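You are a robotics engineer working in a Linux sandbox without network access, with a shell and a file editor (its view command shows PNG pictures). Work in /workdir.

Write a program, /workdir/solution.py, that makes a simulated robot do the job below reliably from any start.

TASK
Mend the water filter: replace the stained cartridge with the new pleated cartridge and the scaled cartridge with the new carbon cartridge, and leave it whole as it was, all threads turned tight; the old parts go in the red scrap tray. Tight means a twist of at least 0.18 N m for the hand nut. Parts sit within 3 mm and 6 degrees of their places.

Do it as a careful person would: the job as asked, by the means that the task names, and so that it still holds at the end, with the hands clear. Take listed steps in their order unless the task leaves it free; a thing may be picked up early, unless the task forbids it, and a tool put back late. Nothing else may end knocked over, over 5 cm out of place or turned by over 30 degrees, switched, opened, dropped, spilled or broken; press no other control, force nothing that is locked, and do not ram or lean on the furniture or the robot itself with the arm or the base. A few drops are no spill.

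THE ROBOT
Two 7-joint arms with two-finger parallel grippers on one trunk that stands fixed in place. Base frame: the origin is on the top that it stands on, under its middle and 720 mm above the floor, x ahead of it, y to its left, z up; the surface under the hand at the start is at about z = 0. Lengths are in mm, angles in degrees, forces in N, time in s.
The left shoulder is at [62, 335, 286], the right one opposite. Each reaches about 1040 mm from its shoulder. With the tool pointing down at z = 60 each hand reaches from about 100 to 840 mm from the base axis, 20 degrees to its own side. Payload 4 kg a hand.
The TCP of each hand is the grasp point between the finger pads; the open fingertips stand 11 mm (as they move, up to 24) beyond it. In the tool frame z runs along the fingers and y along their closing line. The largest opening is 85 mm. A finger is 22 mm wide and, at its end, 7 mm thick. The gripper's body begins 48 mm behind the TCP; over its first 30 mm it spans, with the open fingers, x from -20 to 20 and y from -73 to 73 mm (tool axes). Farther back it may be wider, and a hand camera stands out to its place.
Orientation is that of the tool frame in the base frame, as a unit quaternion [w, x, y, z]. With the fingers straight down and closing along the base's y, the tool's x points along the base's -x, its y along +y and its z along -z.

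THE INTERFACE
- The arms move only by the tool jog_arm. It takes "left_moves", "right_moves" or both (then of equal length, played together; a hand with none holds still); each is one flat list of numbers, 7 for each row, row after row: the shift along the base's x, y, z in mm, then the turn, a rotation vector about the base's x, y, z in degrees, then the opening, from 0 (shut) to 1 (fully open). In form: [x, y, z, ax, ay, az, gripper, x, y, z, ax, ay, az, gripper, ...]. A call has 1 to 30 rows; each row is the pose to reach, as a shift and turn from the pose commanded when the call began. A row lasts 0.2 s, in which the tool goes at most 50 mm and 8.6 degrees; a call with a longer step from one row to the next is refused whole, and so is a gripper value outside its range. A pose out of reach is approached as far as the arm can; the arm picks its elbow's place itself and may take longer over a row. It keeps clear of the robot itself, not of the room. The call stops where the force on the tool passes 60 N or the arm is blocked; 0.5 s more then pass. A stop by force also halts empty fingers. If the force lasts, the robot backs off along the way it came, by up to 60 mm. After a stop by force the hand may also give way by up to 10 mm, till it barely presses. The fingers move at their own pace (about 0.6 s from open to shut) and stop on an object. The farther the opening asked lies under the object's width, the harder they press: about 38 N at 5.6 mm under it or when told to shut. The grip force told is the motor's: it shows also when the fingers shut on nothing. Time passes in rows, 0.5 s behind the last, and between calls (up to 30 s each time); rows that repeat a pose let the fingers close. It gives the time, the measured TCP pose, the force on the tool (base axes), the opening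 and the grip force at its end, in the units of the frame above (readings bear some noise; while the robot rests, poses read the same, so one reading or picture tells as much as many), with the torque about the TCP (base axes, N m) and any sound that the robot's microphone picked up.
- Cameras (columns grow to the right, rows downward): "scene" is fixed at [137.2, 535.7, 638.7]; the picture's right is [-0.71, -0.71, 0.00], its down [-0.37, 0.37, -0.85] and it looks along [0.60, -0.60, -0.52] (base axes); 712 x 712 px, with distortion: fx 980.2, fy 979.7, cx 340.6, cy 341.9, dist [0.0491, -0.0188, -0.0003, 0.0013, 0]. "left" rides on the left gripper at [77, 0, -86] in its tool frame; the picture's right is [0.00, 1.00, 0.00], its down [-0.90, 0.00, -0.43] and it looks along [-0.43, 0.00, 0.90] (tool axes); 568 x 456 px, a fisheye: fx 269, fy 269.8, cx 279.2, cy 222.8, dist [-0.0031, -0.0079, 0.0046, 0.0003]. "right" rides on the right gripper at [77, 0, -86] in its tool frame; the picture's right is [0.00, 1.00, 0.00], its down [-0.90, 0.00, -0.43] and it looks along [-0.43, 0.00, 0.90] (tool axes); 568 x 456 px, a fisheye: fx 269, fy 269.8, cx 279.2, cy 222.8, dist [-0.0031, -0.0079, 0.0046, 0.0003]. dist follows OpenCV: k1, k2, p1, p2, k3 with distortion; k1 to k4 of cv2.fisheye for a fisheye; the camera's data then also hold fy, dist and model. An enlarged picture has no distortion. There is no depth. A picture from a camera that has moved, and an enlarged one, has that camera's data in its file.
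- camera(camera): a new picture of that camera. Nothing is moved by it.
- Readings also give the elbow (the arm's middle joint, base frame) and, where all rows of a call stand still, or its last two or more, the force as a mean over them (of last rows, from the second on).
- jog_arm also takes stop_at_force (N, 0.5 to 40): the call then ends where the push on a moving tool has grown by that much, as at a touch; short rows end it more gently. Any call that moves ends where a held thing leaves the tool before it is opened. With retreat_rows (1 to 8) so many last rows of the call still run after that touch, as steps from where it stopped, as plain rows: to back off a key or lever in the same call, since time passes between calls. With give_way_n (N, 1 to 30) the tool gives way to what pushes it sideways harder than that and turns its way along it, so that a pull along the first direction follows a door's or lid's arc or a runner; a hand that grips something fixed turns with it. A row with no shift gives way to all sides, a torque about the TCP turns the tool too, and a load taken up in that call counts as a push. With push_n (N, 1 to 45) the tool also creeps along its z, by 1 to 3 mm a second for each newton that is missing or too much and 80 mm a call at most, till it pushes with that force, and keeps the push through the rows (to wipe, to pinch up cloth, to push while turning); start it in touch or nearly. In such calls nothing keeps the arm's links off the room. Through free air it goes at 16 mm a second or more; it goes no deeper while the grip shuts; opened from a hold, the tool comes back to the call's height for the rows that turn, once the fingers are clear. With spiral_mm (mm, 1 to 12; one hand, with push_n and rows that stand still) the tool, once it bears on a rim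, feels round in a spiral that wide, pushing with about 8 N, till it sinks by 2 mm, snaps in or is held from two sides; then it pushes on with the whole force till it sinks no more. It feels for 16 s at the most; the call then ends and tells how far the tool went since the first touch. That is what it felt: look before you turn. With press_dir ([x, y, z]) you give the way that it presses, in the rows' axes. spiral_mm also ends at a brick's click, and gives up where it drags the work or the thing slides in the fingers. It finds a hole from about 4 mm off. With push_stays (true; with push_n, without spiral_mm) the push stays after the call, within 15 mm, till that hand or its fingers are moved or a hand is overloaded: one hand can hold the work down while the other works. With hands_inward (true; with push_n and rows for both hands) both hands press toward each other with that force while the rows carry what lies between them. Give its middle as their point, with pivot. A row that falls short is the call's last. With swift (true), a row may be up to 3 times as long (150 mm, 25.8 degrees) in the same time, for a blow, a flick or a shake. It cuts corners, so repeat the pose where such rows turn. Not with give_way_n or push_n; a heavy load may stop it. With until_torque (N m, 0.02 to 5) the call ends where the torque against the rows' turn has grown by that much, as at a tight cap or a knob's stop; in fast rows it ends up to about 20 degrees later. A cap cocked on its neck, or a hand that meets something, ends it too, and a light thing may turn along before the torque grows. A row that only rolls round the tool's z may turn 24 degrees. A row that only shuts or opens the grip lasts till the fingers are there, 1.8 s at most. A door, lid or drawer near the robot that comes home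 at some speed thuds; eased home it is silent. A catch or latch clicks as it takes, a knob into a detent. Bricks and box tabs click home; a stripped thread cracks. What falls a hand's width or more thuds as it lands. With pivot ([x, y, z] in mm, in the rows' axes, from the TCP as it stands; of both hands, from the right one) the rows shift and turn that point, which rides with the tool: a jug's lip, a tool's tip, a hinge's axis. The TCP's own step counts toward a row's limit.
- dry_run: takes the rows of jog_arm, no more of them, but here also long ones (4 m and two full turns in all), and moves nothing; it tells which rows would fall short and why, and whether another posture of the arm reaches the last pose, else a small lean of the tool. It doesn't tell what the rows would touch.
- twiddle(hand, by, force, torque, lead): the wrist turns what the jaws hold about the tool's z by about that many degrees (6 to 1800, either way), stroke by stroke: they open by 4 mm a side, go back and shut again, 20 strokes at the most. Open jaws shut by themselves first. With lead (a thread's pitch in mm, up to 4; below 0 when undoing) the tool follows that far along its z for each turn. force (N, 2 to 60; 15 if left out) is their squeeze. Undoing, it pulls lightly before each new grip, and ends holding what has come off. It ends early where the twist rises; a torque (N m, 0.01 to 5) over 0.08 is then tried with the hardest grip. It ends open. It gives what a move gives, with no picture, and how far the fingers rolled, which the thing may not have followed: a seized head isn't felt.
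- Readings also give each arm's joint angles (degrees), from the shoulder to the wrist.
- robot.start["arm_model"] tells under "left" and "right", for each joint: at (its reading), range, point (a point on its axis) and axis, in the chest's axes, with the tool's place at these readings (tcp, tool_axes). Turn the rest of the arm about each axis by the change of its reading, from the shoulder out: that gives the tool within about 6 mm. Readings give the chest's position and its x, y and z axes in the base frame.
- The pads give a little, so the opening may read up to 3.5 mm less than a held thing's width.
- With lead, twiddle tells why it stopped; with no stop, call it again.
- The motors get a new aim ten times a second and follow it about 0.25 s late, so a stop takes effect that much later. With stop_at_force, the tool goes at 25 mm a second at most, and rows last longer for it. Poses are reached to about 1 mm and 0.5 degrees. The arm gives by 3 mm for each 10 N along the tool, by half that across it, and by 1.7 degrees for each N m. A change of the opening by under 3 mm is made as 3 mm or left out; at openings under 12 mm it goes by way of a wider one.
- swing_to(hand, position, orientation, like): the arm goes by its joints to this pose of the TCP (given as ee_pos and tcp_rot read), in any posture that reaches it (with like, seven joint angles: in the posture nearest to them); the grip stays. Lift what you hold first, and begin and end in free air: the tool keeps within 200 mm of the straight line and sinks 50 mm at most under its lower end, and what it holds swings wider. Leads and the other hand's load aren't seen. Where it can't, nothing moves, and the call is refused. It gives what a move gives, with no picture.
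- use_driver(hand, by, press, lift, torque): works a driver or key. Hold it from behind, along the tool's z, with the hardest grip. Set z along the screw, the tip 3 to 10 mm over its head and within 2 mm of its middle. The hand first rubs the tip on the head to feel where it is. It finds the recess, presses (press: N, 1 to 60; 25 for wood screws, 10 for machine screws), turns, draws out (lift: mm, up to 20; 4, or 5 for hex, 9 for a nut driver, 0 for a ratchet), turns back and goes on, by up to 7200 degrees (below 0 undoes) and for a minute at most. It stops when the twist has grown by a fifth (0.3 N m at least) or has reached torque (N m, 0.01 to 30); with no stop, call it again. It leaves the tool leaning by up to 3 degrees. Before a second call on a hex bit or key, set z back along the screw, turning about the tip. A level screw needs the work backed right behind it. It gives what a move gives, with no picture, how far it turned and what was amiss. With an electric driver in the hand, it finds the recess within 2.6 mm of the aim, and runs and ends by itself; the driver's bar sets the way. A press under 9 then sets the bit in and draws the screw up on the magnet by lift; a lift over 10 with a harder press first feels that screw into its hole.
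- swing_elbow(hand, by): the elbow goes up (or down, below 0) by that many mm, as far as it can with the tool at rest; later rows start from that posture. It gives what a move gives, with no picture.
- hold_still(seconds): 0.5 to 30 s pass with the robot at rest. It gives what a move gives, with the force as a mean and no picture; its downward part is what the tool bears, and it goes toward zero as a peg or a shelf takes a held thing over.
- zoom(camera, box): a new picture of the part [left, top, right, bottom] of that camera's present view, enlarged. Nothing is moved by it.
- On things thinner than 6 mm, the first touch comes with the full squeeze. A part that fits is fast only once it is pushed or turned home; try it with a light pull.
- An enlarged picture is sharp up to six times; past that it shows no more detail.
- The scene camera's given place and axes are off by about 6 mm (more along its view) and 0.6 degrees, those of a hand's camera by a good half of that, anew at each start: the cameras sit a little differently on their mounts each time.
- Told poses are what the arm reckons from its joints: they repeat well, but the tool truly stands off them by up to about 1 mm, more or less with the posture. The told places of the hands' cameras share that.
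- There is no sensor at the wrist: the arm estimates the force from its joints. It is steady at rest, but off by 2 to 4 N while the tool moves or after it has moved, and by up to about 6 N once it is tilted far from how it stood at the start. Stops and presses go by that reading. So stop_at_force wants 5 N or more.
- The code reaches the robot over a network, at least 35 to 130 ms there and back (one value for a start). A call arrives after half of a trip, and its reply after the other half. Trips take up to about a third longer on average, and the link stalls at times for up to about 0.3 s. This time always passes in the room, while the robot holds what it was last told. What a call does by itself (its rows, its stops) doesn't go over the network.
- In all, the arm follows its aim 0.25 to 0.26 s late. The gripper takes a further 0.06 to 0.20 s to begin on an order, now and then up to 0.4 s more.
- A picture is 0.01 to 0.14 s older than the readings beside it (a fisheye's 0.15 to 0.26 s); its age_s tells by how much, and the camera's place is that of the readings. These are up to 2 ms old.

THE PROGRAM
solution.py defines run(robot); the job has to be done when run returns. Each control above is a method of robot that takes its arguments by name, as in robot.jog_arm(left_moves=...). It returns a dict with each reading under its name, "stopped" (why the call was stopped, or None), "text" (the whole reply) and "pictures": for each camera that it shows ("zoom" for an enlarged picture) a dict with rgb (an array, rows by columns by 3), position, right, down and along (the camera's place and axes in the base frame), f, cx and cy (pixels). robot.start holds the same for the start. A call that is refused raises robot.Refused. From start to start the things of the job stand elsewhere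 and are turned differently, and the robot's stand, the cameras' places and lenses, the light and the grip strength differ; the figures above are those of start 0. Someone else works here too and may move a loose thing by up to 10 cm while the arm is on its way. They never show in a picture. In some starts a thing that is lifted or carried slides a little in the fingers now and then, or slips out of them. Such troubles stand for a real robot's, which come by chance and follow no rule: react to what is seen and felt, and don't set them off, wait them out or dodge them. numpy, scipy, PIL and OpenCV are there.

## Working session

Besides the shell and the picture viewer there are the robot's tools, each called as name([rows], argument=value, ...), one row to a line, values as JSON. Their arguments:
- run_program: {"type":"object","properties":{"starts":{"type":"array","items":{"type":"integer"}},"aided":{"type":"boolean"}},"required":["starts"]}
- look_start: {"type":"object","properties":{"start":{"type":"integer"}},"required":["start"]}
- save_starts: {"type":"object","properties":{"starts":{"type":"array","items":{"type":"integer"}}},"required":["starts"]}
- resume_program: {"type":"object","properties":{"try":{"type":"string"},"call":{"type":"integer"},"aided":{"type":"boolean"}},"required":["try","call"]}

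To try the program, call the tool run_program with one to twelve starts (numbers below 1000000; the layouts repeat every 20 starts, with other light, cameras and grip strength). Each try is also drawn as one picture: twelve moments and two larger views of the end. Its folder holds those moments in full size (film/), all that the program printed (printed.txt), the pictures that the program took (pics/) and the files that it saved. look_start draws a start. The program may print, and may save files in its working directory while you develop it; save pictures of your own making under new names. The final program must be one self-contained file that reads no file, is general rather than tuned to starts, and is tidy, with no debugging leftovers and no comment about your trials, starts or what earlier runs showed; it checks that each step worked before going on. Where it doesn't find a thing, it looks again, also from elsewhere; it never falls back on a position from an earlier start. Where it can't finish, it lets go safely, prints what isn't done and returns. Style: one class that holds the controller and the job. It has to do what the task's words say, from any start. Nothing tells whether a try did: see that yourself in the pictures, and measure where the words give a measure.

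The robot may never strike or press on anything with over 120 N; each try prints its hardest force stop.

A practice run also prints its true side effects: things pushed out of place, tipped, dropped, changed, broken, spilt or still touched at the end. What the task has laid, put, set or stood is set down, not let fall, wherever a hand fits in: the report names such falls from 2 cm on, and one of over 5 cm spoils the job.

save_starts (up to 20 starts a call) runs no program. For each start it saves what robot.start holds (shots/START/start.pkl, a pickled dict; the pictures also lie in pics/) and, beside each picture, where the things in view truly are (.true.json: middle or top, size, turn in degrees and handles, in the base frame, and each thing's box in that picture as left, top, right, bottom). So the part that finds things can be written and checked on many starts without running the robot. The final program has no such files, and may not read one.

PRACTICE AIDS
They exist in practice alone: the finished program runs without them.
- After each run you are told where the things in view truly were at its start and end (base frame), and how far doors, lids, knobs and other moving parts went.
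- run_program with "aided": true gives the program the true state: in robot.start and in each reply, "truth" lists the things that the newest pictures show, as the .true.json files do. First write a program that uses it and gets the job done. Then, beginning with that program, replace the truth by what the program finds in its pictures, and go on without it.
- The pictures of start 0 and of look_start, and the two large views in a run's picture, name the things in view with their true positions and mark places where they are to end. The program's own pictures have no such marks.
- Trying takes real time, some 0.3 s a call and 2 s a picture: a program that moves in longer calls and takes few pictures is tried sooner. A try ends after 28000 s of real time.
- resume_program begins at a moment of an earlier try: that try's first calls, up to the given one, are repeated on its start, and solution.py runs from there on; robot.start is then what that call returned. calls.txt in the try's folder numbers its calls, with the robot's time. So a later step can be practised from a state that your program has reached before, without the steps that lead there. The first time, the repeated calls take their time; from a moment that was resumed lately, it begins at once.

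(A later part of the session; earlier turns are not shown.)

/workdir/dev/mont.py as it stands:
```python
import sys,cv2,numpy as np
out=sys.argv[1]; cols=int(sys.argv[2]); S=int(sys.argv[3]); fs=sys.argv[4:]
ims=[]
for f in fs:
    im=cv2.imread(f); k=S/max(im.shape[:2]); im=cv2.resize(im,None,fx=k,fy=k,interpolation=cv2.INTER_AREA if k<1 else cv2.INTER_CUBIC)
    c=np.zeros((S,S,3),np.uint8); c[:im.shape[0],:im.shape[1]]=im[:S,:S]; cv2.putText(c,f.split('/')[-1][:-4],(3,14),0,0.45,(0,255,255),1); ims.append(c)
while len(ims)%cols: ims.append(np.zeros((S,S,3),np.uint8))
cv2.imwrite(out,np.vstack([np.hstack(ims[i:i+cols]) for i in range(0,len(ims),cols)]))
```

View /workdir/tmp/ends_030.png

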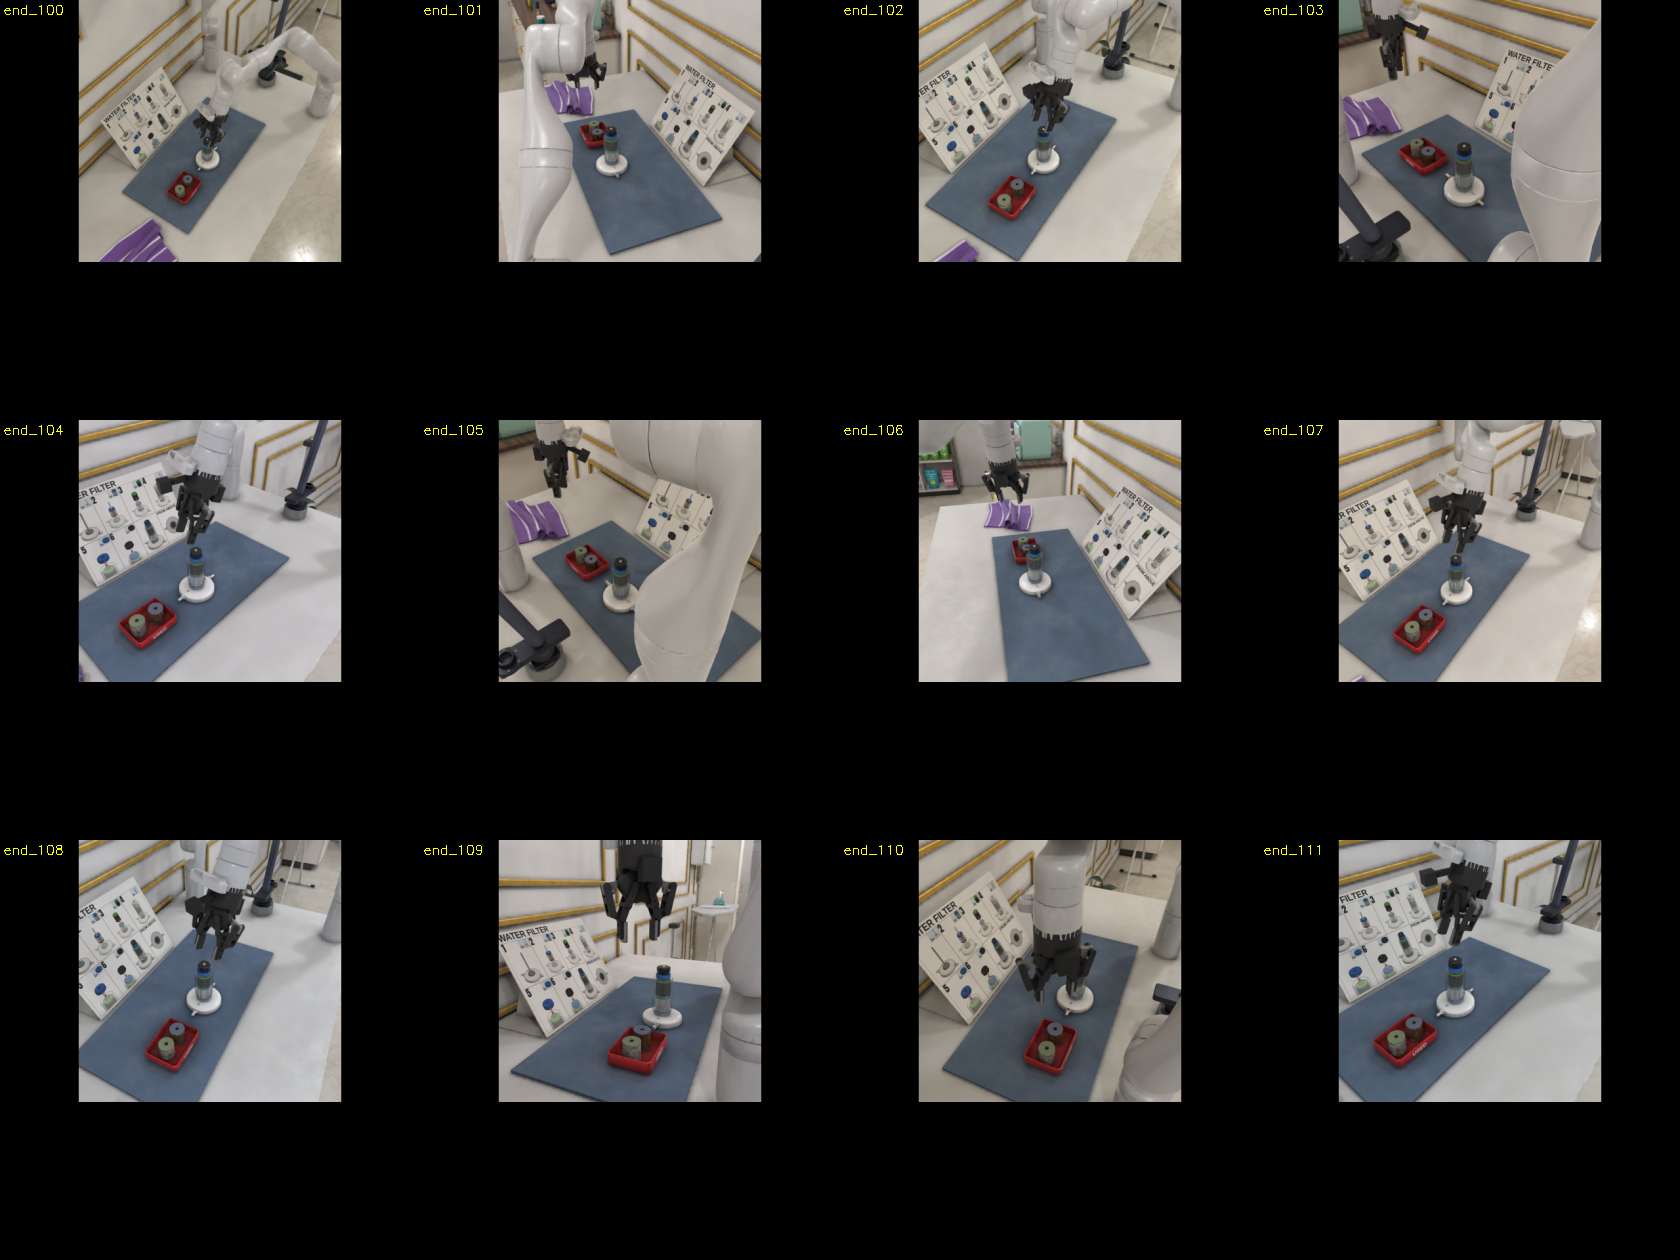

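run_program(starts=[112,113,114,115,116,117,118,119], aided=false)

```text
start 112: the program ran to its end; ended at 1117 s after 471 calls; force stops 0; side effects: none; picture: runs/031_start112/film.png
truly, at the start (base frame, mm): new pleated cartridge middle [324.0, -47.0, 32.0], turned -64.0 degrees; new carbon cartridge middle [418.0, -4.0, 32.0], turned -147.0 degrees; filter bowl middle [540.0, 15.0, 85.0], turned -180.0 degrees; sealing collar middle [540.0, 15.0, 142.0], turned 180.0 degrees; hand nut middle [540.0, 15.0, 160.0], turned -180.0 degrees; stained cartridge middle [540.0, 15.0, 62.0], turned -180.0 degrees; scaled cartridge middle [540.0, 15.0, 109.0], turned 180.0 degrees; red scrap tray top [730.0, 15.0, 12.0], turned -180.0 degrees; water filter leaflet middle [547.0, -333.0, 133.0], turned 179.0 degrees; water filter foot middle [540.0, 15.0, 90.0], turned -180.0 degrees; blue work board middle [540.0, -35.0, 4.0], turned -180.0 degrees
truly, at the end (base frame, mm): new pleated cartridge middle [540.0, 14.0, 62.0], turned -29.0 degrees; new carbon cartridge middle [540.0, 13.0, 109.0], turned -153.0 degrees; filter bowl middle [541.0, 14.0, 84.0], turned -180.0 degrees; sealing collar middle [540.0, 14.0, 142.0], turned 164.0 degrees; hand nut middle [540.0, 14.0, 159.0], turned 76.0 degrees; stained cartridge middle [703.0, 15.0, 36.0], turned 171.0 degrees; scaled cartridge middle [762.0, 18.0, 36.0], turned 175.0 degrees; red scrap tray top [730.0, 15.0, 12.0], turned 180.0 degrees; water filter foot middle [540.0, 14.0, 90.0], turned 180.0 degrees; red scrap tray middle [730.0, 15.0, 23.0], turned 180.0 degrees; blue work board middle [540.0, -35.0, 4.0], turned 180.0 degrees
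The hand nut bears a twist of 0.66 N m.
The filter is mended.

start 113: the program ran to its end; ended at 1154 s after 489 calls; force stops 0; side effects: none; picture: runs/031_start113/film.png
truly, at the start (base frame, mm): new pleated cartridge middle [410.0, -41.0, 32.0], turned 74.0 degrees; new carbon cartridge middle [420.0, 25.0, 32.0], turned 177.0 degrees; filter bowl middle [640.0, 15.0, 85.0], turned 180.0 degrees; sealing collar middle [640.0, 15.0, 142.0], turned 180.0 degrees; hand nut middle [640.0, 15.0, 160.0], turned -180.0 degrees; stained cartridge middle [640.0, 15.0, 62.0], turned -180.0 degrees; scaled cartridge middle [640.0, 15.0, 109.0], turned -180.0 degrees; red scrap tray top [830.0, 15.0, 12.0], turned -180.0 degrees; water filter leaflet middle [640.0, -327.0, 133.0], turned 180.0 degrees; water filter foot middle [640.0, 15.0, 90.0], turned -180.0 degrees
truly, at the end (base frame, mm): new pleated cartridge middle [642.0, 15.0, 62.0], turned 61.0 degrees; new carbon cartridge middle [642.0, 14.0, 109.0], turned 158.0 degrees; filter bowl middle [642.0, 14.0, 84.0], turned 180.0 degrees; sealing collar middle [641.0, 14.0, 142.0], turned -166.0 degrees; hand nut middle [641.0, 15.0, 160.0], turned 178.0 degrees; stained cartridge middle [802.0, 16.0, 36.0], turned -130.0 degrees; scaled cartridge middle [862.0, 14.0, 36.0], turned 157.0 degrees; red scrap tray top [830.0, 15.0, 12.0], turned 180.0 degrees; water filter foot middle [641.0, 15.0, 90.0], turned 179.0 degrees; red scrap tray middle [830.0, 15.0, 23.0], turned 180.0 degrees; blue work board middle [640.0, -35.0, 4.0], turned 180.0 degrees
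The hand nut bears a twist of 0.26 N m.
The filter is mended.

start 114: the program ran to its end; ended at 1153 s after 501 calls; force stops 0; side effects: none; picture: runs/031_start114/film.png
truly, at the start (base frame, mm): new pleated cartridge middle [469.0, 20.0, 32.0], turned -41.0 degrees; new carbon cartridge middle [428.0, -60.0, 32.0], turned -82.0 degrees; filter bowl middle [640.0, 15.0, 85.0], turned -180.0 degrees; sealing collar middle [640.0, 15.0, 142.0], turned 180.0 degrees; hand nut middle [640.0, 15.0, 160.0], turned -180.0 degrees; stained cartridge middle [640.0, 15.0, 62.0], turned -180.0 degrees; scaled cartridge middle [640.0, 15.0, 109.0], turned 180.0 degrees; red scrap tray top [830.0, 15.0, 12.0], turned -180.0 degrees; water filter leaflet middle [610.0, -333.0, 133.0], turned 179.0 degrees; blue work board middle [640.0, -35.0, 4.0], turned -180.0 degrees
truly, at the end (base frame, mm): new pleated cartridge middle [642.0, 16.0, 62.0], turned 29.0 degrees; new carbon cartridge middle [642.0, 16.0, 109.0], turned -50.0 degrees; filter bowl middle [641.0, 16.0, 84.0], turned 177.0 degrees; sealing collar middle [641.0, 16.0, 142.0], turned -137.0 degrees; hand nut middle [642.0, 16.0, 160.0], turned 64.0 degrees; stained cartridge middle [803.0, 16.0, 35.0], turned -129.0 degrees; scaled cartridge middle [861.0, 18.0, 35.0], turned 157.0 degrees; red scrap tray top [830.0, 15.0, 12.0], turned 180.0 degrees; water filter foot middle [642.0, 16.0, 90.0], turned 178.0 degrees; red scrap tray middle [830.0, 15.0, 23.0], turned 180.0 degrees; blue work board middle [640.0, -35.0, 4.0], turned 180.0 degrees
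Trying again: the new pleated cartridge is not where it was.
The hand nut bears a twist of 0.53 N m.
The filter is mended.

start 115: the program ran to its end; ended at 1101 s after 459 calls; force stops 0; side effects: none; picture: runs/031_start115/film.png
truly, at the start (base frame, mm): new pleated cartridge middle [367.0, -192.0, 32.0], turned -170.0 degrees; new carbon cartridge middle [284.0, -96.0, 32.0], turned -123.0 degrees; filter bowl middle [285.0, 40.0, 85.0], turned -90.0 degrees; sealing collar middle [285.0, 40.0, 142.0], turned -90.0 degrees; hand nut middle [285.0, 40.0, 160.0], turned -90.0 degrees; stained cartridge middle [285.0, 40.0, 62.0], turned -90.0 degrees; scaled cartridge middle [285.0, 40.0, 109.0], turned -90.0 degrees; red scrap tray top [285.0, 230.0, 12.0], turned -90.0 degrees; water filter foot middle [285.0, 40.0, 90.0], turned -90.0 degrees; red scrap tray middle [285.0, 230.0, 23.0], turned -90.0 degrees; water filter leaflet middle [627.0, 40.0, 133.0], turned -90.0 degrees; blue work board middle [335.0, 40.0, 4.0], turned -90.0 degrees
truly, at the end (base frame, mm): new pleated cartridge middle [285.0, 39.0, 62.0], turned -179.0 degrees; new carbon cartridge middle [285.0, 39.0, 109.0], turned -99.0 degrees; filter bowl middle [284.0, 39.0, 84.0], turned -92.0 degrees; sealing collar middle [284.0, 39.0, 142.0], turned -62.0 degrees; hand nut middle [285.0, 38.0, 160.0], turned -155.0 degrees; stained cartridge middle [282.0, 202.0, 36.0], turned -83.0 degrees; scaled cartridge middle [289.0, 261.0, 36.0], turned -84.0 degrees; red scrap tray top [285.0, 230.0, 12.0], turned -90.0 degrees; red scrap tray middle [285.0, 230.0, 23.0], turned -90.0 degrees; water filter foot middle [285.0, 38.0, 90.0], turned -91.0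 degrees; blue work board middle [335.0, 40.0, 4.0], turned -90.0 degrees; purple towel middle [259.0, 590.0, 13.0], its own corners [[326.0, 419.0, 7.0], [392.0, 682.0, 3.0], [161.0, 758.0, 5.0], [125.0, 502.0, 3.0]], 53% lying open
The hand nut bears a twist of 0.52 N m.
The filter is mended.

start 116: the program ran to its end; ended at 1161 s after 453 calls; force stops 0; side effects: none; picture: runs/031_start116/film.png
truly, at the start (base frame, mm): new pleated cartridge middle [275.0, -100.0, 32.0], turned -87.0 degrees; new carbon cartridge middle [273.0, -216.0, 32.0], turned 176.0 degrees; filter bowl middle [285.0, 40.0, 85.0], turned -90.0 degrees; sealing collar middle [285.0, 40.0, 142.0], turned -90.0 degrees; hand nut middle [285.0, 40.0, 160.0], turned -90.0 degrees; stained cartridge middle [285.0, 40.0, 62.0], turned -90.0 degrees; scaled cartridge middle [285.0, 40.0, 109.0], turned -90.0 degrees; red scrap tray top [285.0, 230.0, 12.0], turned -90.0 degrees; water filter leaflet middle [627.0, 40.0, 133.0], turned -90.0 degrees; red scrap tray middle [285.0, 230.0, 23.0], turned -90.0 degrees; blue work board middle [335.0, 40.0, 4.0], turned -90.0 degrees; water filter foot middle [285.0, 40.0, 90.0], turned -90.0 degrees
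truly, at the end (base frame, mm): new pleated cartridge middle [286.0, 39.0, 62.0], turned -61.0 degrees; new carbon cartridge middle [287.0, 39.0, 109.0], turned 178.0 degrees; filter bowl middle [286.0, 39.0, 84.0], turned -89.0 degrees; sealing collar middle [286.0, 39.0, 142.0], turned -88.0 degrees; hand nut middle [286.0, 40.0, 160.0], turned -141.0 degrees; stained cartridge middle [286.0, 202.0, 36.0], turned -83.0 degrees; scaled cartridge middle [284.0, 250.0, 36.0], turned -88.0 degrees; red scrap tray top [285.0, 230.0, 12.0], turned -90.0 degrees; red scrap tray middle [285.0, 230.0, 23.0], turned -90.0 degrees; water filter foot middle [286.0, 40.0, 90.0], turned -90.0 degrees; blue work board middle [335.0, 40.0, 4.0], turned -90.0 degrees; purple towel middle [259.0, 590.0, 13.0], its own corners [[326.0, 419.0, 7.0], [392.0, 683.0, 3.0], [161.0, 758.0, 5.0], [125.0, 502.0, 3.0]], 53% lying open
The hand nut bears a twist of 0.48 N m.
The filter is mended.

start 117: the program ran to its end; ended at 1145 s after 480 calls; force stops 0; side effects: none; picture: runs/031_start117/film.png
truly, at the start (base frame, mm): new pleated cartridge middle [282.0, -253.0, 32.0], turned 152.0 degrees; new carbon cartridge middle [275.0, -96.0, 32.0], turned -121.0 degrees; filter bowl middle [285.0, 40.0, 85.0], turned -90.0 degrees; sealing collar middle [285.0, 40.0, 142.0], turned -90.0 degrees; hand nut middle [285.0, 40.0, 160.0], turned -90.0 degrees; stained cartridge middle [285.0, 40.0, 62.0], turned -90.0 degrees; scaled cartridge middle [285.0, 40.0, 109.0], turned -90.0 degrees; red scrap tray top [285.0, 230.0, 12.0], turned -90.0 degrees; water filter leaflet middle [636.0, 158.0, 133.0], turned -89.0 degrees; red scrap tray middle [285.0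, 230.0, 23.0], turned -90.0 degrees; water filter foot middle [285.0, 40.0, 90.0], turned -90.0 degrees; blue work board middle [335.0, 40.0, 4.0], turned -90.0 degrees
truly, at the end (base frame, mm): new pleated cartridge middle [285.0, 39.0, 62.0], turned 153.0 degrees; new carbon cartridge middle [285.0, 39.0, 109.0], turned -97.0 degrees; filter bowl middle [285.0, 39.0, 84.0], turned -91.0 degrees; sealing collar middle [285.0, 39.0, 142.0], turned -63.0 degrees; hand nut middle [285.0, 40.0, 160.0], turned -128.0 degrees; stained cartridge middle [286.0, 203.0, 36.0], turned -83.0 degrees; scaled cartridge middle [288.0, 263.0, 36.0], turned -86.0 degrees; red scrap tray top [285.0, 230.0, 12.0], turned -90.0 degrees; red scrap tray middle [285.0, 230.0, 23.0], turned -90.0 degrees; water filter foot middle [285.0, 40.0, 90.0], turned -90.0 degrees; blue work board middle [335.0, 40.0, 4.0], turned -90.0 degrees; purple towel middle [259.0, 590.0, 13.0], its own corners [[326.0, 419.0, 7.0], [392.0, 682.0, 3.0], [161.0, 758.0, 5.0], [125.0, 502.0, 3.0]], 53% lying open
The hand nut bears a twist of 0.36 N m.
The filter is mended.

start 118: the program ran to its end; ended at 1170 s after 479 calls; force stops 0; side effects: none; picture: runs/031_start118/film.png
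truly, at the start (base frame, mm): new pleated cartridge middle [295.0, -166.0, 32.0], turned -30.0 degrees; new carbon cartridge middle [304.0, -236.0, 32.0], turned -143.0 degrees; filter bowl middle [285.0, 40.0, 85.0], turned -90.0 degrees; sealing collar middle [285.0, 40.0, 142.0], turned -90.0 degrees; hand nut middle [285.0, 40.0, 160.0], turned -90.0 degrees; stained cartridge middle [285.0, 40.0, 62.0], turned -90.0 degrees; scaled cartridge middle [285.0, 40.0, 109.0], turned -90.0 degrees; red scrap tray top [285.0, 230.0, 12.0], turned -90.0 degrees; water filter leaflet middle [632.0, 47.0, 133.0], turned -89.0 degrees; red scrap tray middle [285.0, 230.0, 23.0], turned -90.0 degrees; water filter foot middle [285.0, 40.0, 90.0], turned -90.0 degrees; blue work board middle [335.0, 40.0, 4.0], turned -90.0 degrees
truly, at the end (base frame, mm): new pleated cartridge middle [284.0, 40.0, 62.0], turned -34.0 degrees; new carbon cartridge middle [284.0, 41.0, 109.0], turned -158.0 degrees; filter bowl middle [284.0, 40.0, 84.0], turned -106.0 degrees; sealing collar middle [285.0, 41.0, 142.0], turned -94.0 degrees; hand nut middle [285.0, 40.0, 160.0], turned -125.0 degrees; stained cartridge middle [286.0, 204.0, 36.0], turned -82.0 degrees; scaled cartridge middle [286.0, 255.0, 36.0], turned -86.0 degrees; red scrap tray top [285.0, 230.0, 12.0], turned -90.0 degrees; red scrap tray middle [285.0, 230.0, 23.0], turned -90.0 degrees; water filter foot middle [285.0, 40.0, 90.0], turned -90.0 degrees; blue work board middle [335.0, 40.0, 4.0], turned -90.0 degrees; purple towel middle [259.0, 590.0, 13.0], its own corners [[326.0, 419.0, 7.0], [392.0, 683.0, 3.0], [161.0, 758.0, 5.0], [125.0, 502.0, 3.0]], 53% lying open
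The hand nut bears a twist of 0.53 N m.
The filter is mended.

start 119: the program ran to its end; ended at 1150 s after 480 calls; force stops 0; side effects: none; picture: runs/031_start119/film.png
truly, at the start (base frame, mm): new pleated cartridge middle [288.0, -205.0, 32.0], turned -179.0 degrees; new carbon cartridge middle [378.0, -174.0, 32.0], turned 118.0 degrees; filter bowl middle [285.0, 40.0, 85.0], turned -90.0 degrees; sealing collar middle [285.0, 40.0, 142.0], turned -90.0 degrees; hand nut middle [285.0, 40.0, 160.0], turned -90.0 degrees; stained cartridge middle [285.0, 40.0, 62.0], turned -90.0 degrees; scaled cartridge middle [285.0, 40.0, 109.0], turned -90.0 degrees; red scrap tray top [285.0, 230.0, 12.0], turned -90.0 degrees; red scrap tray middle [285.0, 230.0, 23.0], turned -90.0 degrees; water filter foot middle [285.0, 40.0, 90.0], turned -90.0 degrees; blue work board middle [335.0, 40.0, 4.0], turned -90.0 degrees; water filter leaflet middle [635.0, 45.0, 133.0], turned -91.0 degrees
truly, at the end (base frame, mm): new pleated cartridge middle [285.0, 40.0, 62.0], turned 179.0 degrees; new carbon cartridge middle [285.0, 40.0, 109.0], turned 93.0 degrees; filter bowl middle [286.0, 40.0, 84.0], turned -92.0 degrees; sealing collar middle [286.0, 40.0, 142.0], turned -63.0 degrees; hand nut middle [286.0, 39.0, 160.0], turned -139.0 degrees; stained cartridge middle [286.0, 203.0, 36.0], turned -82.0 degrees; scaled cartridge middle [288.0, 260.0, 36.0], turned -85.0 degrees; red scrap tray top [285.0, 230.0, 12.0], turned -90.0 degrees; red scrap tray middle [285.0, 230.0, 23.0], turned -90.0 degrees; water filter foot middle [286.0, 39.0, 90.0], turned -90.0 degrees; blue work board middle [335.0, 40.0, 4.0], turned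 -90.0 degrees; purple towel middle [259.0, 590.0, 13.0], its own corners [[326.0, 419.0, 7.0], [392.0, 682.0, 3.0], [161.0, 758.0, 5.0], [125.0, 502.0, 3.0]], 53% lying open
The hand nut bears a twist of 0.53 N m.
The filter is mended.
```

```bash
cd /workdir && fs=""; for s in 112 113 114 115 116 117 118 119; do f=$(ls runs/031_start$s/film/11_*); python -c "
import cv2;cv2.imwrite('tmp/end_$s.png',cv2.imread('$f')[:,120:520])"; fs="$fs tmp/end_$s.png"; done; python dev/mont.py tmp/ends_031.png 4 400 $fs; cmp solution.py runs/031_start119/solution.py && cmp solution.py runs/030_start100/solution.py && echo "same file in both batches"; grep -nE "open\(|pickle|truth|imwrite|np\.load|json" solution.py; grep -c '^class ' solution.py
```

```text
same file in both batches
1
```

View /workdir/tmp/ends_031.png

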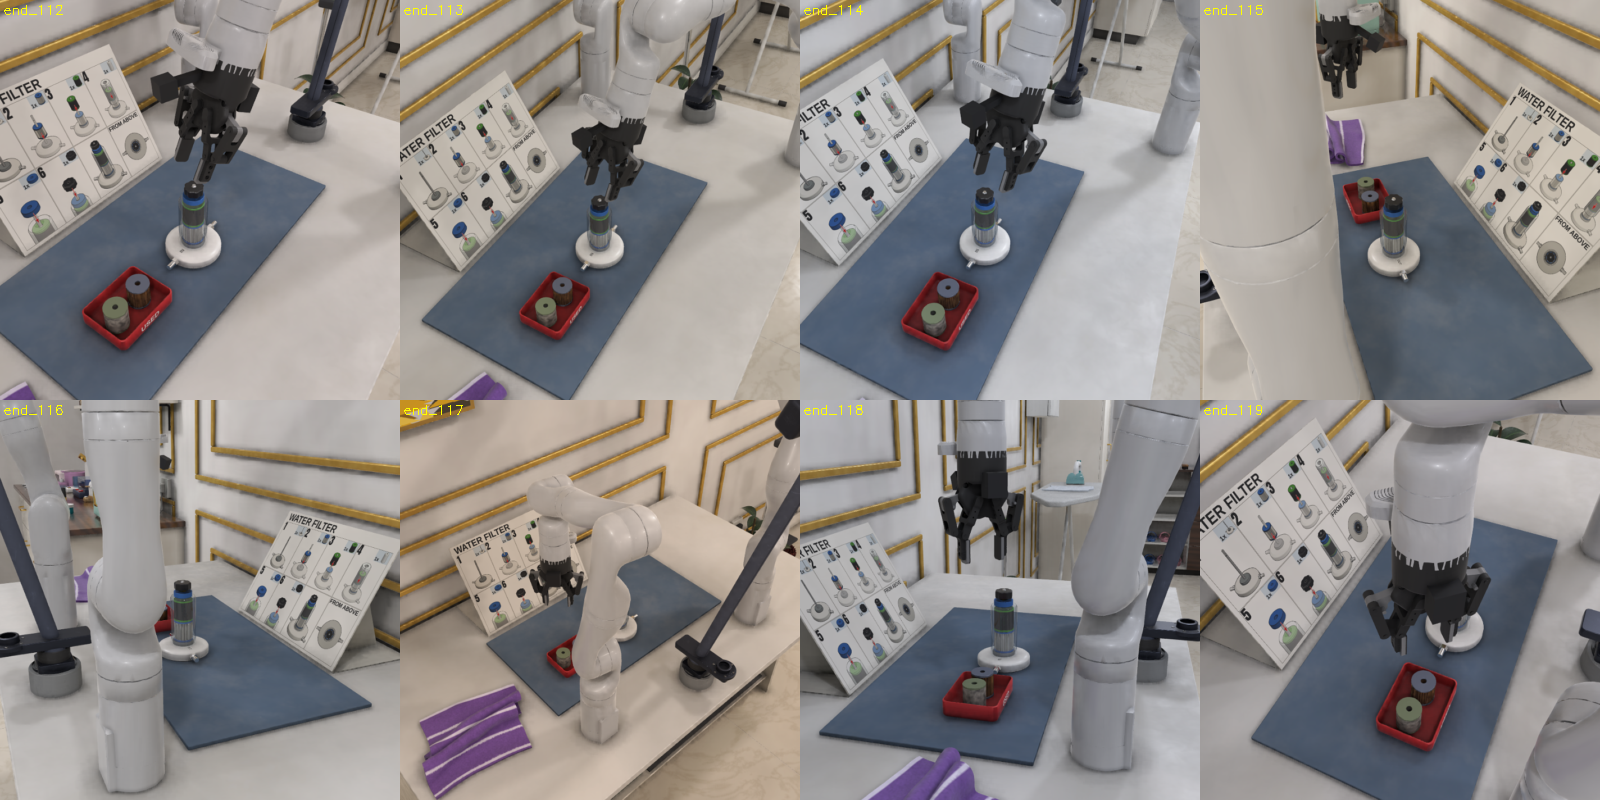

